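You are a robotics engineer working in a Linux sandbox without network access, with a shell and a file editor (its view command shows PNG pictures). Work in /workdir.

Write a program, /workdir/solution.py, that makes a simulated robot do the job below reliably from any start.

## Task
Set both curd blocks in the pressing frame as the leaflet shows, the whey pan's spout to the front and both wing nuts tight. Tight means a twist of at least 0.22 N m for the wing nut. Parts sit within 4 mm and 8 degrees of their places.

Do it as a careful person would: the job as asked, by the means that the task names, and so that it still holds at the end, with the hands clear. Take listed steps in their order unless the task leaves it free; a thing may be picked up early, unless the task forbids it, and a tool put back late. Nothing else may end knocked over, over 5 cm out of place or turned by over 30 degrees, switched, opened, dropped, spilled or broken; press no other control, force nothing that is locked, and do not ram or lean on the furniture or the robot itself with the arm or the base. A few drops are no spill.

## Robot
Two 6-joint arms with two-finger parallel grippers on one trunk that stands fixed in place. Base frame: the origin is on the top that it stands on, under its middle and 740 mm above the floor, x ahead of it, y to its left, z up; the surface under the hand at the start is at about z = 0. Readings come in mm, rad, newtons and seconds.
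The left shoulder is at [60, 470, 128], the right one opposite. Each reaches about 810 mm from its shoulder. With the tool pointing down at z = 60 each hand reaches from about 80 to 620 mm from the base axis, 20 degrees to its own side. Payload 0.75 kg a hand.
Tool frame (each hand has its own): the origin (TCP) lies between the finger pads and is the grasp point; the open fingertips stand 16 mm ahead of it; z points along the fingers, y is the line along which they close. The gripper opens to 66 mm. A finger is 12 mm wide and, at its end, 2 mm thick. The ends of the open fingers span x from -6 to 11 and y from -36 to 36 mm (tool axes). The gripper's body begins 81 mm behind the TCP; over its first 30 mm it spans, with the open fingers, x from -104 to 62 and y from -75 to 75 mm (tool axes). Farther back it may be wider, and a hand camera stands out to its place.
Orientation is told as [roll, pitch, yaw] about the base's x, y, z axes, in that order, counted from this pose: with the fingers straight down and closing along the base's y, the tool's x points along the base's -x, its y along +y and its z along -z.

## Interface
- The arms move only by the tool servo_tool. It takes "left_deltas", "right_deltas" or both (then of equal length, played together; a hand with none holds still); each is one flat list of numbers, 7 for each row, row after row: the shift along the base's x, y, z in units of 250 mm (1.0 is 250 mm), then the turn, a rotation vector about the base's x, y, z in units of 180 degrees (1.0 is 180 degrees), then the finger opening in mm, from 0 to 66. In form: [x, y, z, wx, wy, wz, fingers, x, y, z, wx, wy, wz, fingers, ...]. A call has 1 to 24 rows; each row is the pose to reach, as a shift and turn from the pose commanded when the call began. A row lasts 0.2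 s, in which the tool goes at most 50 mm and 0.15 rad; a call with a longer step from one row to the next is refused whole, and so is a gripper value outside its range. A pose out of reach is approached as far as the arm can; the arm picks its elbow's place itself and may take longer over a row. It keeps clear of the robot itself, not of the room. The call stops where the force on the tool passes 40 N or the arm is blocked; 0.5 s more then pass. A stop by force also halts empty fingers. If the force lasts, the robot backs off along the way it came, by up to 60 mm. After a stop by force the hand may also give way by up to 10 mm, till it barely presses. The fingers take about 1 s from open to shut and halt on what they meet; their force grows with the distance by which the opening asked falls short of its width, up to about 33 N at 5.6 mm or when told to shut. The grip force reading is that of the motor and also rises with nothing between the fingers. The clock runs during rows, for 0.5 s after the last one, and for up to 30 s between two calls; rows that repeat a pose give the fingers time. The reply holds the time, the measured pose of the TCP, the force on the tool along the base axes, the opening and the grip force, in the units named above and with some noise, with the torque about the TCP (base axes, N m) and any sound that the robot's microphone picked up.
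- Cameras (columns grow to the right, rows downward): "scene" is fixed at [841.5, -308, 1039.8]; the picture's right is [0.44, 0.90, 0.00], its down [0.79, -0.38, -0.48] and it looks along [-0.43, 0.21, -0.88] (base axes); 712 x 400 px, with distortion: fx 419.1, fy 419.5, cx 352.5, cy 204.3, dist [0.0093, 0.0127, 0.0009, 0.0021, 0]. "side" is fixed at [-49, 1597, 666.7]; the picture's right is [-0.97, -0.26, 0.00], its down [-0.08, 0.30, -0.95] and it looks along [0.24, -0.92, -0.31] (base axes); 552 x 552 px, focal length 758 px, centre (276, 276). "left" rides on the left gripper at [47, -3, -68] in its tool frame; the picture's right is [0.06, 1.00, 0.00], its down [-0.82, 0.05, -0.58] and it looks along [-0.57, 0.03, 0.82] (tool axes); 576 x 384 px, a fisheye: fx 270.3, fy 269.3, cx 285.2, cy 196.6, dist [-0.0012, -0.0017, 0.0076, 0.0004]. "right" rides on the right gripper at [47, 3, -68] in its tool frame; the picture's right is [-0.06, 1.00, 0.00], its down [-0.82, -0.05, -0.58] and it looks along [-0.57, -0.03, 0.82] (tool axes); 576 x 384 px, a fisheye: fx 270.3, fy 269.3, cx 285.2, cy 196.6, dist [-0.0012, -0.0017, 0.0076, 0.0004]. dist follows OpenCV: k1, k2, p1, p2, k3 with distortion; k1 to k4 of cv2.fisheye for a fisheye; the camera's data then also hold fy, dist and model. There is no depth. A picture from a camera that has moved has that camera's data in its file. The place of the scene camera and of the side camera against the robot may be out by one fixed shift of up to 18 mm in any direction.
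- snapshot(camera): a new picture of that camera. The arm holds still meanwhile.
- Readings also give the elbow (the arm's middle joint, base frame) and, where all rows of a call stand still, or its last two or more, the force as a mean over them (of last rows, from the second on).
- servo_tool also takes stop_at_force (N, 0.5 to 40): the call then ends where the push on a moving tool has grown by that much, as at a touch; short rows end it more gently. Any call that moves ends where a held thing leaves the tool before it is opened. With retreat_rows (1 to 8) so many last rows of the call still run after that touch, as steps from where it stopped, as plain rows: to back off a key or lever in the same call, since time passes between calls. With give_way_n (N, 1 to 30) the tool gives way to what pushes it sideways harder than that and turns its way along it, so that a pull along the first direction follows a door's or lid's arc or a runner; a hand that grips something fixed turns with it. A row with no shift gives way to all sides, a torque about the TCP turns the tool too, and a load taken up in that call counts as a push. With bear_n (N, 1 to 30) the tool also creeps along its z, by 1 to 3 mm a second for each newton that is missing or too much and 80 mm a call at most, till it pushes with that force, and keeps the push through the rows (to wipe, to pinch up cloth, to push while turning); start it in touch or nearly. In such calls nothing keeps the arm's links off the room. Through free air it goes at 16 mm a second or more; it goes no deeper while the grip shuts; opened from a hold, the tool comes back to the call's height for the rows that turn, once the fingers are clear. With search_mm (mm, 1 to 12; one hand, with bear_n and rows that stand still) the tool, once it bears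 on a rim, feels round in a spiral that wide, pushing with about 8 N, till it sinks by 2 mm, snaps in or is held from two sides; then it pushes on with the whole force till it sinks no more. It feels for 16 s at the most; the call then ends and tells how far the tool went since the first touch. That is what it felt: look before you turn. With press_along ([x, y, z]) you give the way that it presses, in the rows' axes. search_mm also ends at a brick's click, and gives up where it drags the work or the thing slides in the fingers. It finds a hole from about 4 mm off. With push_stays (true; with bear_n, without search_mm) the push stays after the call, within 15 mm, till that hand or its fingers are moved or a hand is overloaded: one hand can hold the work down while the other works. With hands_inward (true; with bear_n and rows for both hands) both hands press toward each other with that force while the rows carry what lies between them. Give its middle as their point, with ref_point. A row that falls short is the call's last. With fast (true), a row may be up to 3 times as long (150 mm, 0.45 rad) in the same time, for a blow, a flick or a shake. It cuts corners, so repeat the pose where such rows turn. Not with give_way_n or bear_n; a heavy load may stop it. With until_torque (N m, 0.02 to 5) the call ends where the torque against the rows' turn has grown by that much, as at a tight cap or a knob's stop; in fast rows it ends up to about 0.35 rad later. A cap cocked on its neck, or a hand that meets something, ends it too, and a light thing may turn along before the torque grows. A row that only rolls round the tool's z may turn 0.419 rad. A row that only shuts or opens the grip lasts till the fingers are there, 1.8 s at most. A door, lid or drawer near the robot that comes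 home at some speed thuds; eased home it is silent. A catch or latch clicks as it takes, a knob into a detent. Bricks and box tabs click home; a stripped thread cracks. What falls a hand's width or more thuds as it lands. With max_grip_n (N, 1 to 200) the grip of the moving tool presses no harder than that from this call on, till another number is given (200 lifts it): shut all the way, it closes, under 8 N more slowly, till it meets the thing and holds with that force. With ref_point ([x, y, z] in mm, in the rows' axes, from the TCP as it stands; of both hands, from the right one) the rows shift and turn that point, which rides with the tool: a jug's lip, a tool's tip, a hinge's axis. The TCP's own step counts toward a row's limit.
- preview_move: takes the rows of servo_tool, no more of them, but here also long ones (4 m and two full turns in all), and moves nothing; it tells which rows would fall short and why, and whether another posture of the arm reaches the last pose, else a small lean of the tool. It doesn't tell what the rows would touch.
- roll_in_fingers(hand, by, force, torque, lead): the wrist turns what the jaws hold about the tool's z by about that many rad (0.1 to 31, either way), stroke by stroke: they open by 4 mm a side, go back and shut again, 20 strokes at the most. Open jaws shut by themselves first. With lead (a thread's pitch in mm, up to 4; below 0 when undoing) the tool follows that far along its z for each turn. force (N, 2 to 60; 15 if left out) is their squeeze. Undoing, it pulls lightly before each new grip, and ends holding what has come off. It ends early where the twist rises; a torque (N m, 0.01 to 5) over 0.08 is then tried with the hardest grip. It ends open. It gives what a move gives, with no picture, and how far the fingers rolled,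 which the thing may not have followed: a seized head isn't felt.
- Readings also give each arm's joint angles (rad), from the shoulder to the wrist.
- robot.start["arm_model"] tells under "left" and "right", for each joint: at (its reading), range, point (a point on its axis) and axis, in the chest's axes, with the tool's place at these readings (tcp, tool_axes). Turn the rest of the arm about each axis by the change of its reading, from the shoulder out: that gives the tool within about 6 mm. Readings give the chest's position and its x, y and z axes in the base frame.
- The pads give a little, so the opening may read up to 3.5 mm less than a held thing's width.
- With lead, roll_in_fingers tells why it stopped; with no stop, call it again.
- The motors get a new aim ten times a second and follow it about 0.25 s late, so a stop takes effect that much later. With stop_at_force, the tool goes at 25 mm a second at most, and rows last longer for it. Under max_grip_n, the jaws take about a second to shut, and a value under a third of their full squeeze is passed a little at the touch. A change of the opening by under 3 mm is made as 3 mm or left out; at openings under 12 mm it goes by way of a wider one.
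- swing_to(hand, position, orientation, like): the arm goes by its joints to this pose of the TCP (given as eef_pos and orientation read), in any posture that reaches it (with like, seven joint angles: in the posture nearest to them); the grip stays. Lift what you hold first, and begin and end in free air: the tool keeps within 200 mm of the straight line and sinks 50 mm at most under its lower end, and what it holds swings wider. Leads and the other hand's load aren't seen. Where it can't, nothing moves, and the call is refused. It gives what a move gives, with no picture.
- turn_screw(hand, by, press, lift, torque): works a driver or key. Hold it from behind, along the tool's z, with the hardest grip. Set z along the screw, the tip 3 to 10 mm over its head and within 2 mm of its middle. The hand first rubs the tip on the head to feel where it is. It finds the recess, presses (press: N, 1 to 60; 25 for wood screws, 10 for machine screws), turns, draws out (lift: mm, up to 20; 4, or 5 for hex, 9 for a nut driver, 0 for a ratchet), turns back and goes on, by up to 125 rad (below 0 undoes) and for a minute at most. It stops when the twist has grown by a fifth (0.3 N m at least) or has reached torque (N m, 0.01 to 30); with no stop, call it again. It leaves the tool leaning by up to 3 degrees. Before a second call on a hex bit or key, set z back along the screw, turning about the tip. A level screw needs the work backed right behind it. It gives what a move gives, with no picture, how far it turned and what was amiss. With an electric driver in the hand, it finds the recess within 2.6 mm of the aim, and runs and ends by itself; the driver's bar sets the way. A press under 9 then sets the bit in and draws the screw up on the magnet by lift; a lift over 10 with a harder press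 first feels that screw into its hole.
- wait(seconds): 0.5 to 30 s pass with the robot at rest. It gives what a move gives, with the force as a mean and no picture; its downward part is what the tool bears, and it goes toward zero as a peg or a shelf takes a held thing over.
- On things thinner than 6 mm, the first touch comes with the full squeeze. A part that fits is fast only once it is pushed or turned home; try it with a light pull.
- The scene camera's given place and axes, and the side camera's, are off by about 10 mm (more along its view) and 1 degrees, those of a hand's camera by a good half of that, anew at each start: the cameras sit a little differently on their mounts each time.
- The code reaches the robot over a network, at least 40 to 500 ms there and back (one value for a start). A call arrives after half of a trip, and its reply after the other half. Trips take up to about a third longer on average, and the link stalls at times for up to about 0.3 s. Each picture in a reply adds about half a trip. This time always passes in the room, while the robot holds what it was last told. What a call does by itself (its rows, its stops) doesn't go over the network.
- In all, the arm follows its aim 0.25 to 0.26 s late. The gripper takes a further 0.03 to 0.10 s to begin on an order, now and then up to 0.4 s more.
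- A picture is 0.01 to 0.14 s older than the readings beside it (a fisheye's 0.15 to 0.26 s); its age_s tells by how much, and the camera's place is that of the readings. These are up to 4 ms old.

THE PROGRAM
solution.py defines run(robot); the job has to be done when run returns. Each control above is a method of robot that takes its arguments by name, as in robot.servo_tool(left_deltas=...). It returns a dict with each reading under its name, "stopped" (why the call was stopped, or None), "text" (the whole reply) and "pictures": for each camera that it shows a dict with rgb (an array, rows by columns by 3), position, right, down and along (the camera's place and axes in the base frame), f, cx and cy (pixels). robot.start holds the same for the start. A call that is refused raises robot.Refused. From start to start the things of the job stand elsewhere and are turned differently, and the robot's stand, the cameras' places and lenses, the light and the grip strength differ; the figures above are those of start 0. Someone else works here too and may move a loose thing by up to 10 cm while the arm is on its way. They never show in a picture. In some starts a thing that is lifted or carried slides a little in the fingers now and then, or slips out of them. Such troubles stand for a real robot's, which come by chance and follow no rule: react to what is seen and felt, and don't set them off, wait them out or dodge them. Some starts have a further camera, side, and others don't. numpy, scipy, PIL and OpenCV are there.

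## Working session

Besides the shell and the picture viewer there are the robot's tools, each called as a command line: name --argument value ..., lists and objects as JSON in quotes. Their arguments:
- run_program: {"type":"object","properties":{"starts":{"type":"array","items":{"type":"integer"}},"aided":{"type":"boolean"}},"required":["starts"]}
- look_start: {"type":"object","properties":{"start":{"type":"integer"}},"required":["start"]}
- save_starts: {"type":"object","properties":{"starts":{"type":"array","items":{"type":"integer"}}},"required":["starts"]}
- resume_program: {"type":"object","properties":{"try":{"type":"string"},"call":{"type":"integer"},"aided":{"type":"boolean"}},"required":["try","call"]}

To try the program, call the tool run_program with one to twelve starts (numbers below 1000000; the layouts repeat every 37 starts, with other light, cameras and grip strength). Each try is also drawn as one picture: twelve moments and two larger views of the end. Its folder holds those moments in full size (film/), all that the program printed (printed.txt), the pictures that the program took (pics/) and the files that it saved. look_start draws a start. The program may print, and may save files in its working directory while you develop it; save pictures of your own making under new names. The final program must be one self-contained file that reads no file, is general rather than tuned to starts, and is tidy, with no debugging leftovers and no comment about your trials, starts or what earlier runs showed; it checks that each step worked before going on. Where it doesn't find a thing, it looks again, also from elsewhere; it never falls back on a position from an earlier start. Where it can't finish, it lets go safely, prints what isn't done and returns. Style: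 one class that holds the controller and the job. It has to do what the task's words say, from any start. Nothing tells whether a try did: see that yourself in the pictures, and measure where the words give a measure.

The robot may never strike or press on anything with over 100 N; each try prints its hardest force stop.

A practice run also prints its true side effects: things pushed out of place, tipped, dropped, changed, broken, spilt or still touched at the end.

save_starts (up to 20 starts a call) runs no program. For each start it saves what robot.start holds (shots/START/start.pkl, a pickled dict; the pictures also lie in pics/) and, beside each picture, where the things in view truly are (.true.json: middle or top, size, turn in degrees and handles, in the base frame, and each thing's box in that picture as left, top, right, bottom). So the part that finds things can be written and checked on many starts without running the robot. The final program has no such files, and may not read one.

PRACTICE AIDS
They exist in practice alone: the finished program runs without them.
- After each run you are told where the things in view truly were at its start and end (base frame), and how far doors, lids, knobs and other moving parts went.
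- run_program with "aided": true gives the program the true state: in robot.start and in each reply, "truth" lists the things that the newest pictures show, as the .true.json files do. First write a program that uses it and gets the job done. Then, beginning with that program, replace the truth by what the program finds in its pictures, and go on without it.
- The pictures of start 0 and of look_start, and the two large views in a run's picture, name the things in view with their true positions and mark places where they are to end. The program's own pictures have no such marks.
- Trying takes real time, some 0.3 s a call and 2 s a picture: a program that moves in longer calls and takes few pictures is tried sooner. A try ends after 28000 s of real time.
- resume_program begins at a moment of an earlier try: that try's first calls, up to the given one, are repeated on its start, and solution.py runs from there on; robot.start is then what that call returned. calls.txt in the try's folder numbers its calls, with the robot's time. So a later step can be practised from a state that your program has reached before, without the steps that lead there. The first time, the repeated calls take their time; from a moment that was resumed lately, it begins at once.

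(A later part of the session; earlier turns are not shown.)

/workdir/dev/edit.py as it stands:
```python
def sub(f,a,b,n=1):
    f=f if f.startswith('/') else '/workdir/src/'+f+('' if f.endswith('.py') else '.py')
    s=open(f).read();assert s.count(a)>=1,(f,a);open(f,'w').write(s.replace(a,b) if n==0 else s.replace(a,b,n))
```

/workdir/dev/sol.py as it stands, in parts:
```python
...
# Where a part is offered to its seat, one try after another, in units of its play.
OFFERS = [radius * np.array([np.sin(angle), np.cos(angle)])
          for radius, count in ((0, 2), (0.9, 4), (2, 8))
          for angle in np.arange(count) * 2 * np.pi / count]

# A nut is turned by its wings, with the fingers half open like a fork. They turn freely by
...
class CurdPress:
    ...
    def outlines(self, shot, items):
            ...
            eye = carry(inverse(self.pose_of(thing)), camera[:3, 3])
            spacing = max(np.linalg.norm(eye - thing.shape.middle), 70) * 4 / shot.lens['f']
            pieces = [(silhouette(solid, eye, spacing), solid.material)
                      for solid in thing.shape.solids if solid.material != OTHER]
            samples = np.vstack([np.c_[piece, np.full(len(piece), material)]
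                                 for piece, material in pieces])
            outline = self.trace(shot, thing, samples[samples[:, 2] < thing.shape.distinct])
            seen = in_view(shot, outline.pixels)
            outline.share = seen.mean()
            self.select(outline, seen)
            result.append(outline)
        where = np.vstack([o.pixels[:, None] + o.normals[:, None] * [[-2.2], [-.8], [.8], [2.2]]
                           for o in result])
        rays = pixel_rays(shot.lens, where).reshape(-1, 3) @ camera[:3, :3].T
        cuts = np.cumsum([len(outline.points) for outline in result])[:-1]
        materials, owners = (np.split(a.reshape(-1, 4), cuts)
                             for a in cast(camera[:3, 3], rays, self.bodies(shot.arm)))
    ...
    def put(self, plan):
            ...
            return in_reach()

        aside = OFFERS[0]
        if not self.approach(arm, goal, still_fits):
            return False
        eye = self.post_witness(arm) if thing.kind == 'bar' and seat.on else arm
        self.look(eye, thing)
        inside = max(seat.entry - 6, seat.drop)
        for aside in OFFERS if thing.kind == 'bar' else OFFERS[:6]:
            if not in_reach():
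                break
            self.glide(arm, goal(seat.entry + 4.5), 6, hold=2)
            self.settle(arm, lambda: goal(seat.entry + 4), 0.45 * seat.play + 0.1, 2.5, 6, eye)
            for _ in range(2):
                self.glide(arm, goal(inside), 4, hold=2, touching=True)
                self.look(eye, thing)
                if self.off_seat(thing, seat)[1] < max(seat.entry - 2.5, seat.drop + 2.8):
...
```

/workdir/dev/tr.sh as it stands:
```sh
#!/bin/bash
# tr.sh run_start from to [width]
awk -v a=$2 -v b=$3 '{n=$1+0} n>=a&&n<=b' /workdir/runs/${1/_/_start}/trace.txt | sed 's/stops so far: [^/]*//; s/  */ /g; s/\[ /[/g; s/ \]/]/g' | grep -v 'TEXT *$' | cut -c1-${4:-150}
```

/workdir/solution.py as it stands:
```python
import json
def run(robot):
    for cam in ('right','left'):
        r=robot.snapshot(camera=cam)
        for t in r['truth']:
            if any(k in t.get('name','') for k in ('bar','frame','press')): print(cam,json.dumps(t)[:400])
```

```bash
cd /workdir/dev; ./tr.sh 029_19 400 600 330 | awk '/TRIAL|RESULT|TEXT/{print; k=0; next} /look/{print substr($0,1,100)}' | head -100
```

```text
 400 look r ERR [-0.4 -0. 0.7] bar sup 0.85 rel [-0.4 1. 46.2] lean 0.2 yaw 0.2 inhand [-1. -0.1 1.8
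400 TRIAL (1, -2.5, 0) 4
 402 look r ERR [-0.2 0.7 0.7] bar sup 0.85 rel [0.8 -2.3 39.2] lean 0.3 yaw 0.1 inhand [-0.9 -0.1 1
 404 look r ERR [-0.1 0.5 0.3] bar sup 0.80 rel [0.9 -2.5 33.8] lean 0.1 yaw -0.0 inhand [-0.9 -0.1 
 406 look r ERR [-0.3 0.6 0.4] bar sup 0.79 rel [0.7 -2.4 30.9] lean 0.3 yaw -0.1 inhand [-0.7 -0.1 
407 TEXT the left tool went since the first touch: [-1.9, 3.7, -12.4] / stopped in row 2 (left hand): it sank and bears again, or is held from two sides; the commanded pose is now the measured one
407 RESULT stopped in row 2 (left hand): it sank and bears again, or is held from two sides; the commanded pose is now the measured one
 408 look r ERR [0.7 0.3 0.3] bar sup 0.79 rel [-0.3 1.3 18.8] lean 2.2 yaw 0.2 inhand [-0.6 -0.3 2.
 410 look r ERR [0.9 0.4 0.2] bar sup 0.81 rel [-0.1 1.4 18.7] lean 2.5 yaw 0.3 inhand [-0.7 -0.4 2.
 412 look r ERR [0.5 0.9 -0.1] bar sup 0.79 rel [-0.5 1.9 35.4] lean 2.6 yaw 0.2 inhand [-0.8 -0.8 1
412 TRIAL (2.5, 0, 0) 4
 414 look r ERR [1. -0.1 -0.] bar sup 0.91 rel [3. 0.9 36.5] lean 0.2 yaw -0.0 inhand [-1. -1.3 1.7]
 416 look r ERR [1.6 0.8 -0.] bar sup 0.90 rel [3.6 0.8 35.5] lean 0.2 yaw 0.2 inhand [-1. -1.4 1.7]
 418 look r ERR [1.4 0.7 -0.3] bar sup 0.84 rel [3.4 0.7 34.2] lean 0.2 yaw 0.0 inhand [-1. -1.5 1.7
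 420 look r ERR [1.3 0.6 -0.5] bar sup 0.89 rel [3.3 0.6 35.] lean 0.1 yaw -0.0 inhand [-1. -1.6 1.7
 422 look r ERR [1.3 0.6 -0.5] bar sup 0.84 rel [3.3 0.6 31.] lean 0.2 yaw 0.0 inhand [-1. -1.6 1.6]
423 TEXT the left tool went since the first touch: [-2.2, 1.3, -11.1] / stopped in row 2 (left hand): it sank and bears again, or is held from two sides; the commanded pose is now the measured one
423 RESULT stopped in row 2 (left hand): it sank and bears again, or is held from two sides; the commanded pose is now the measured one
 424 look r ERR [0.9 0.7 0.4] bar sup 0.83 rel [-0.1 0.7 9.9] lean 5.4 yaw 0.4 inhand [-1.3 -0.5 3.]
 426 look r ERR [0.6 0.7 0.6] bar sup 0.87 rel [-0.4 0.7 10.1] lean 5.4 yaw 0.3 inhand [-1.2 -0.2 3.
 428 look r ERR [1.1 2. -0.5] bar sup 0.84 rel [0.1 1. 27.] lean 5.8 yaw 0.5 inhand [-1.5 -1. 2.9] [
428 TRIAL (0, 2.5, 0) 4
 430 look r ERR [1.8 0.7 -1.2] bar sup 0.81 rel [0.8 1.7 30.3] lean 1.5 yaw 1.0 inhand [-2. -2.1 2.]
 432 look r ERR [1.9 0.3 -0.2] bar sup 0.85 rel [0.9 1.3 31.3] lean 2.2 yaw 1.1 inhand [-1.2 -2. 3.]
 434 look r ERR [2.3 0.2 -0.5] bar sup 0.79 rel [1.3 1.2 32.] lean 2.5 yaw 1.8 inhand [-1.3 -2.7 2.6
 436 look r ERR [1.9 0.7 -0.8] bar sup 0.80 rel [-0.1 3.7 36.7] lean 0.6 yaw -0.2 inhand [-1.5 -2.4 
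 438 look r ERR [1.5 0.6 -0.8] bar sup 0.83 rel [-0.5 3.6 29.7] lean 0.3 yaw -0.3 inhand [-1.4 -2. 2
439 TEXT the left tool went since the first touch: [-0.3, -0.9, -6.2] / stopped in row 2 (left hand): it sank and bears again, or is held from two sides; the commanded pose is now the measured one
439 RESULT stopped in row 2 (left hand): it sank and bears again, or is held from two sides; the commanded pose is now the measured one
 440 look r ERR [2.9 -0.6 -0.3] bar sup 0.80 rel [0.9 0.4 24.2] lean 2.2 yaw 0.5 inhand [-1.2 -2.6 2
 442 look r ERR [3.5 -0.7 -0.5] bar sup 0.74 rel [1.5 0.3 24.] lean 2.2 yaw 0.7 inhand [-1.4 -3.1 2.
 444 look r ERR [3.1 -0.7 -0.5] bar sup 0.89 rel [1.1 1.3 36.] lean 2.3 yaw 0.5 inhand [-1.3 -2.9 2.
444 TRIAL (-2, 1, 0.4) 4
 446 look r ERR [3.1 -0.5 -0.8] bar sup 0.84 rel [-0.9 2.5 35.7] lean 0.1 yaw 0.4 inhand [-1.3 -2.7 
 448 look r ERR [2.2 -0.4 -0.2] bar sup 0.85 rel [-0.8 1.6 34.3] lean 0.1 yaw 0.3 inhand [-1.2 -2.4 
 450 look r ERR [2.4 -0.2 -0.8] bar sup 0.87 rel [-1.6 1.8 36.7] lean 0.1 yaw 0.5 inhand [-1.2 -2.3 
 452 look r ERR [2.3 0.5 -0.5] bar sup 0.83 rel [-2.7 1.5 35.] lean 0.2 yaw 0.1 inhand [-1.2 -2.2 3.
 454 look r ERR [2.1 0.3 -0.5] bar sup 0.84 rel [-2.9 1.3 30.] lean 0.3 yaw -0.1 inhand [-1.2 -1.8 3
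455 TEXT the left tool went since the first touch: [0.1, 0.0, -6.2] / stopped in row 2 (left hand): it sank and bears again, or is held from two sides; the commanded pose is now the measured one
455 RESULT stopped in row 2 (left hand): it sank and bears again, or is held from two sides; the commanded pose is now the measured one
 456 look r ERR [3.5 -0.7 -0.1] bar sup 0.85 rel [-1.5 0.3 24.4] lean 2.1 yaw 0.2 inhand [-1.1 -2.2 
 458 look r ERR [2.8 -0.6 -0.2] bar sup 0.84 rel [-1.2 0.4 24.3] lean 2.2 yaw 0.0 inhand [-1.2 -2.2 
 460 look r ERR [3.4 -0.4 -0.3] bar sup 0.90 rel [-1.6 0.6 35.2] lean 2.4 yaw -0.3 inhand [-1.1 -2.2
460 TRIAL (2, 2, 0) 6
 462 look r ERR [3.4 -0.3 0.] bar sup 0.85 rel [1.4 2.7 35.5] lean 0.2 yaw 0.1 inhand [-1.2 -2.1 3.1
 464 look r ERR [2.7 -0.2 -0.2] bar sup 0.82 rel [1.7 2.8 34.3] lean 0.0 yaw 0.0 inhand [-1.2 -2. 3.
 466 look r ERR [3.3 -0.4 -0.7] bar sup 0.84 rel [2.3 2.6 33.8] lean 0.0 yaw 0.0 inhand [-1.2 -2. 3.
 468 look r ERR [3.3 -0.6 -0.4] bar sup 0.83 rel [2.3 2.4 34.1] lean 0.1 yaw -0.2 inhand [-1.2 -1.9 
 470 look r ERR [2.1 0.4 -0.7] bar sup 0.81 rel [2.1 2.4 29.8] lean 0.1 yaw -0.1 inhand [-1.2 -1.6 3
471 TEXT the left tool went since the first touch: [-6.8, -0.5, -7.1] / stopped in row 2 (left hand): it sank and bears again, or is held from two sides; the commanded pose is now the measured one
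471 RESULT stopped in row 2 (left hand): it sank and bears again, or is held from two sides; the commanded pose is now the measured one
 472 look r ERR [1.5 0.2 -0.] bar sup 0.89 rel [-5.5 1.2 24.5] lean 2.8 yaw -2.4 inhand [-0.9 -1.2 4
 474 look r ERR [1.1 0.2 0.2] bar sup 0.89 rel [-5.9 1.2 24.7] lean 2.9 yaw -2.7 inhand [-0.7 -0.8 4
 476 look r ERR [1.4 -0.8 -0.5] bar sup 0.89 rel [-5.6 1.2 32.] lean 2.8 yaw -2.3 inhand [-0.7 -1. 4
476 TRIAL (-3, -1, 0) 6
 478 look r ERR [1.5 0.7 0.1] bar sup 0.84 rel [-2.5 -0.3 34.6] lean 0.2 yaw -0.1 inhand [-0.7 -0.8 
 480 look r ERR [1.5 0.1 -0.6] bar sup 0.82 rel [-2.5 -0.9 32.9] lean 0.3 yaw -0.0 inhand [-0.8 -1. 
 482 look r ERR [1.1 0.5 -0.3] bar sup 0.83 rel [-2.9 -0.5 36.2] lean 0.1 yaw -0.2 inhand [-0.7 -0.8
 484 look r ERR [1.7 0. -0.1] bar sup 0.83 rel [-3.3 -1. 34.4] lean 0.0 yaw 0.3 inhand [-0.8 -1. 4.6
 486 look r ERR [0.9 0. -0.2] bar sup 0.85 rel [-3.1 -1. 30.3] lean 0.1 yaw -0.1 inhand [-0.8 -0.7 4
487 TEXT the left tool went since the first touch: [4.9, 0.7, -31.6] / stopped in row 2 (left hand): it sank and bears again, or is held from two sides; the commanded pose is now the measured one
487 RESULT stopped in row 2 (left hand): it sank and bears again, or is held from two sides; the commanded pose is now the measured one
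 488 look r ERR [0.1 0.6 -1.2] bar sup 0.82 rel [1.1 -0.4 -0.7] lean 0.9 yaw -0.2 inhand [-0.6 -0.2 
 490 look r ERR [-0.6 0.7 -0.8] bar sup 0.82 rel [0.4 -0.3 -0.3] lean 0.9 yaw -0.4 inhand [-0.5 0. 4
 492 look r ERR [-0.6 0.1 -0.2] bar sup 0.75 rel [0.4 0.1 39.3] lean 1.2 yaw -0.3 inhand [-0.4 0.1 5
492 TRIAL (0, -2, 0.8) 6
 494 look r ERR [-1.2 0.8 -0.1] bar sup 0.89 rel [0.8 -1.2 35.4] lean 0.2 yaw 0.5 inhand [-0.2 0.1 5
 496 look r ERR [-1. 0.1 0.1] bar sup 0.87 rel [-0. -0.9 36.6] lean 0.3 yaw 1.0 inhand [-0.1 0.1 5.2
 498 look r ERR [-1.5 1. 0.5] bar sup 0.90 rel [1.5 -1. 35.] lean 0.3 yaw 0.9 inhand [-0.1 -0.1 5.2]
 500 look r ERR [-0.9 0.3 0.8] bar sup 0.83 rel [2.1 -1.7 34.3] lean 0.5 yaw 0.9 inhand [-0. -0.2 5.
 502 look r ERR [-0.9 0.1 0.6] bar sup 0.82 rel [1.1 -2.9 31.1] lean 0.6 yaw 0.7 inhand [0.1 -0.1 5.
503 TEXT the left tool went since the first touch: [-4.2, 3.9, -6.5] / stopped in row 2 (left hand): it sank and bears again, or is held from two sides; the commanded pose is now the measured one
503 RESULT stopped in row 2 (left hand): it sank and bears again, or is held from two sides; the commanded pose is now the measured one
 504 look r ERR [0.4 0.9 0.8] bar sup 0.88 rel [-1.6 0.9 25.3] lean 3.3 yaw 1.6 inhand [0.3 -1.1 6.2
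 506 look r ERR [0.2 1. 0.8] bar sup 0.88 rel [-1.8 1. 25.3] lean 3.4 yaw 1.7 inhand [0.3 -1.2 6.2] 
 508 look r ERR [0.2 1. -0.7] bar sup 0.90 rel [-1.8 1. 28.8] lean 3.9 yaw 1.7 inhand [0.2 -1.4 6.1]
508 TRIAL (0, 3.5, 0) 6
 510 look r ERR [0.7 1. 0.2] bar sup 0.86 rel [-1.3 1. 30.7] lean 4.0 yaw 1.5 inhand [0. -1.6 6.6] [
 512 look r ERR [1.8 1.2 -0.2] bar sup 0.88 rel [-0.2 1.2 30.3] lean 3.9 yaw 1.4 inhand [-0.4 -1.8 6
 514 look r ERR [0.3 1. -0.1] bar sup 0.89 rel [-0.7 1. 30.4] lean 3.4 yaw 0.9 inhand [0. -0.8 7.2] 
 516 look r ERR [1.2 -0.1 0.1] bar sup 0.87 rel [2.2 4.9 38.6] lean 0.7 yaw 0.2 inhand [-0.1 -1. 7.1
 518 look r ERR [1.4 0.2 -0.4] bar sup 0.78 rel [0.4 4.2 31.1] lean 0.8 yaw 0.2 inhand [-0.3 -1.5 6.
519 TEXT the left tool went since the first touch: [-11.7, -5.0, 1.5]
519 RESULT None
 520 look r ERR [2.1 -0.1 0.1] bar sup 0.85 rel [-10.9 -1.1 32.6] lean 2.0 yaw 3.5 inhand [-0.3 -1.4
 522 look r ERR [2. -0.3 -0.2] bar sup 0.83 rel [-11. -0.3 32.3] lean 1.9 yaw 3.5 inhand [-0.4 -1.5 
 524 look r ERR [1.3 0.5 0.3] bar sup 0.91 rel [-11.7 0.5 38.8] lean 2.3 yaw 3.4 inhand [-0.3 -1.5 6
 527 look l ERR [1.5 -0.9 -0.3] bar sup 0.25 rel [0.7 -0.1 126.8] lean 0.3 yaw -0.0 inhand [-0.3 -1.
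 529 look l ERR [0.9 -0.5 -0.2] bar sup 0.36 rel [0.1 -1.5 21.9] lean 0.4 yaw -0.1 inhand [-0.3 -1.6
 531 look l ERR [1.3 -1.3 -1.2] bar sup 0.31 rel [0. -0.5 12.] lean 0.4 yaw -0.1 inhand [-0.3 -1.6 6
 533 look l ERR [1.3 -0.5 -0.8] bar sup 0.28 rel [0.5 -1.1 7.3] lean 0.5 yaw -0.2 inhand [-0.3 -1.6 
 536 look l ERR [0.5 -0.4 0.1] bar sup 1.00 rel [-1. -1.2 0.2] lean 0.1 yaw -0.4 | ba100 nu84 nu89
```

```bash
cd /workdir/dev; export OPENBLAS_NUM_THREADS=1; python - <<'E'
from edit import sub
sub('6_skills',"for aside in OFFERS if thing.kind == 'bar' else OFFERS[:6]:","for aside in OFFERS:")
sub('3_sight','''OFFERS = [radius * np.array([np.sin(angle), np.cos(angle)])
          for radius, count in ((0, 2), (0.9, 4), (2, 8))
          for angle in np.arange(count) * 2 * np.pi / count]
''','''OFFERS = 0.8 * np.array([(0, 0), (0, 0), (1, 0), (-1, 0), (0, 1), (0, -1)])
''')
sub('3_sight','outline.share = seen.mean()','outline.share = seen.sum() / max(len(seen), 1)')
E
for r in 11 12 13 15 16 18 21 22 23 25; do for n in $(grep " tight " ../runs/023_start$r/trace.txt | awk '{print $1}'); do echo -n "$r $n: "; ./tr.sh 023_$r $((n-18)) $n 200 | grep roll | tail -9 | sed 's/.*q6 \([-0-9.]*\) .* T [-0-9.]* [-0-9.]* \([-0-9.]*\) .*/\1:\2/' | tr '\n' ' '; grep "^$n tight" ../runs/023_start$r/trace.txt | cut -d' ' -f3-; done; done
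```

```text
11 497: 2.288:0.08 -1.709:-0.03 1.267:-0.01 1.288:0.04 1.304:0.25 1.321:0.47 1.344:0.48 1.375:0.62 1.230:-0.07 right gap 0.2
11 623: 2.292:-0.01 -1.742:0.00 1.410:-0.02 1.435:0.04 1.454:0.19 1.470:0.45 1.492:0.44 1.518:0.52 1.372:-0.03 left gap 0.5
12 493: 2.295:0.03 -1.737:0.00 1.344:0.03 1.361:0.03 1.393:0.04 1.407:0.17 1.415:0.51 1.264:-0.01 right gap 0.2
12 658: -1.688:0.01 1.396:0.02 1.417:0.13 1.428:0.35 1.457:0.41 1.480:0.47 1.506:0.49 1.538:0.60 1.391:0.01 left gap -0.1
13 472: 2.295:0.04 -1.670:0.02 1.323:0.00 1.346:-0.01 1.367:0.07 1.379:0.35 1.396:0.47 1.428:0.60 1.272:0.00 right gap 0.4
13 631: -1.665:0.01 1.881:-0.06 1.904:0.03 1.923:0.21 1.941:0.40 1.967:0.42 1.993:0.50 2.018:0.53 1.876:-0.04 left gap -0.0
15 538: 2.290:0.09 -1.703:-0.01 1.585:-0.01 1.606:0.01 1.634:0.04 1.639:0.43 1.663:0.52 1.518:-0.05 right gap 0.1
15 690: 2.283:0.00 -1.723:-0.01 1.491:0.00 1.511:0.01 1.536:0.08 1.541:0.42 1.567:0.47 1.593:0.56 1.445:0.01 left gap 0.1
16 531: 2.288:0.09 -1.665:-0.01 1.337:-0.03 1.351:0.00 1.379:0.07 1.389:0.32 1.405:0.48 1.436:0.58 1.279:-0.01 right gap 0.2
16 697: 2.297:0.00 -1.628:0.00 1.381:-0.02 1.398:0.06 1.410:0.32 1.435:0.40 1.457:0.45 1.489:0.51 1.340:0.01 left gap -0.3
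18 540: 2.290:0.04 -1.632:-0.05 1.365:-0.02 1.382:0.01 1.412:0.06 1.424:0.33 1.440:0.50 1.290:0.00 right gap 0.4
18 701: 2.295:0.01 -1.672:-0.05 1.517:0.00 1.536:0.04 1.553:0.27 1.574:0.42 1.597:0.45 1.621:0.54 1.478:-0.01 left gap 0.5
21 481: 2.295:0.05 -1.733:-0.02 1.321:-0.01 1.346:0.02 1.365:0.17 1.375:0.43 1.400:0.51 1.253:0.02 right gap 0.2
21 634: 2.293:0.03 -1.749:-0.01 1.403:-0.05 1.426:-0.02 1.436:0.17 1.459:0.44 1.480:0.49 1.511:0.54 1.367:-0.02 left gap 0.0
22 517: 2.288:0.06 -1.681:-0.04 1.326:0.00 1.344:0.04 1.367:0.08 1.381:0.31 1.400:0.47 1.424:0.52 1.267:-0.02 right gap 0.3
22 672: 2.290:0.04 -1.682:0.02 1.382:0.00 1.401:0.00 1.424:0.17 1.433:0.40 1.463:0.50 1.487:0.54 1.339:-0.04 left gap -0.2
23 543: -1.682:-0.02 2.297:0.06 -1.712:-0.01 1.370:-0.03 1.384:0.03 1.410:0.16 1.414:0.42 1.440:0.53 1.292:0.03 right gap 0.4
23 708: -1.716:-0.04 2.299:0.03 -1.716:0.03 1.496:-0.02 1.518:0.03 1.538:0.03 1.550:0.51 1.405:-0.02 left gap -0.1
25 510: 2.288:0.05 -1.747:0.01 1.365:-0.03 1.384:0.00 1.403:0.15 1.419:0.43 1.443:0.47 1.466:0.56 1.321:0.03 right gap 0.1
25 664: 2.299:0.04 -1.677:-0.01 1.436:0.00 1.459:0.02 1.475:0.27 1.491:0.45 1.515:0.48 1.541:0.58 1.393:-0.01 left gap 0.1
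```

```bash
cd /workdir; ls; ls runs | tail -8; wc -l src/*.py; cat dev/build.py
```

```text
dev
pics
runs
shots
solution.py
src
start0
tmp
023_start23
023_start25
024_start19
025_start19
026_start19
027_start19
028_start19
029_start19
  257 src/1_helpers.py
  350 src/2_models.py
  552 src/3_sight.py
  126 src/4_motion.py
  173 src/5_plan.py
  248 src/6_skills.py
   74 src/7_nuts.py
  132 src/8_job.py
    4 src/9_run.py
 1916 total
# python build.py            -> dev/sol.py
# python build.py final      -> solution.py (clean)
# python build.py rec ex5 [more] [@run:call]  -> solution.py with hooks (and a checkpoint to resume from)
import glob,sys,pickle,base64,zlib
src=''.join(open(f).read() for f in sorted(glob.glob('/workdir/src/[0-9]_*.py')))
open('/workdir/dev/sol.py','w').write(src)
if len(sys.argv)>1:
    extra=''
    for a in sys.argv[1:]:
        if a[0]=='@':
            run,call=a[1:].split(':');pts=pickle.load(open(glob.glob(f'/workdir/runs/{run}*/notes.pkl')[0],'rb'))[1]
            extra+='\nRESUME=(%d,%r)\n'%(int(call),base64.b64encode(zlib.compress(pts[int(call)])))
        elif a!='final': extra+='\n\n'+open('/workdir/dev/'+a+'.py').read()
    open('/workdir/solution.py','w').write(src+extra)
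```

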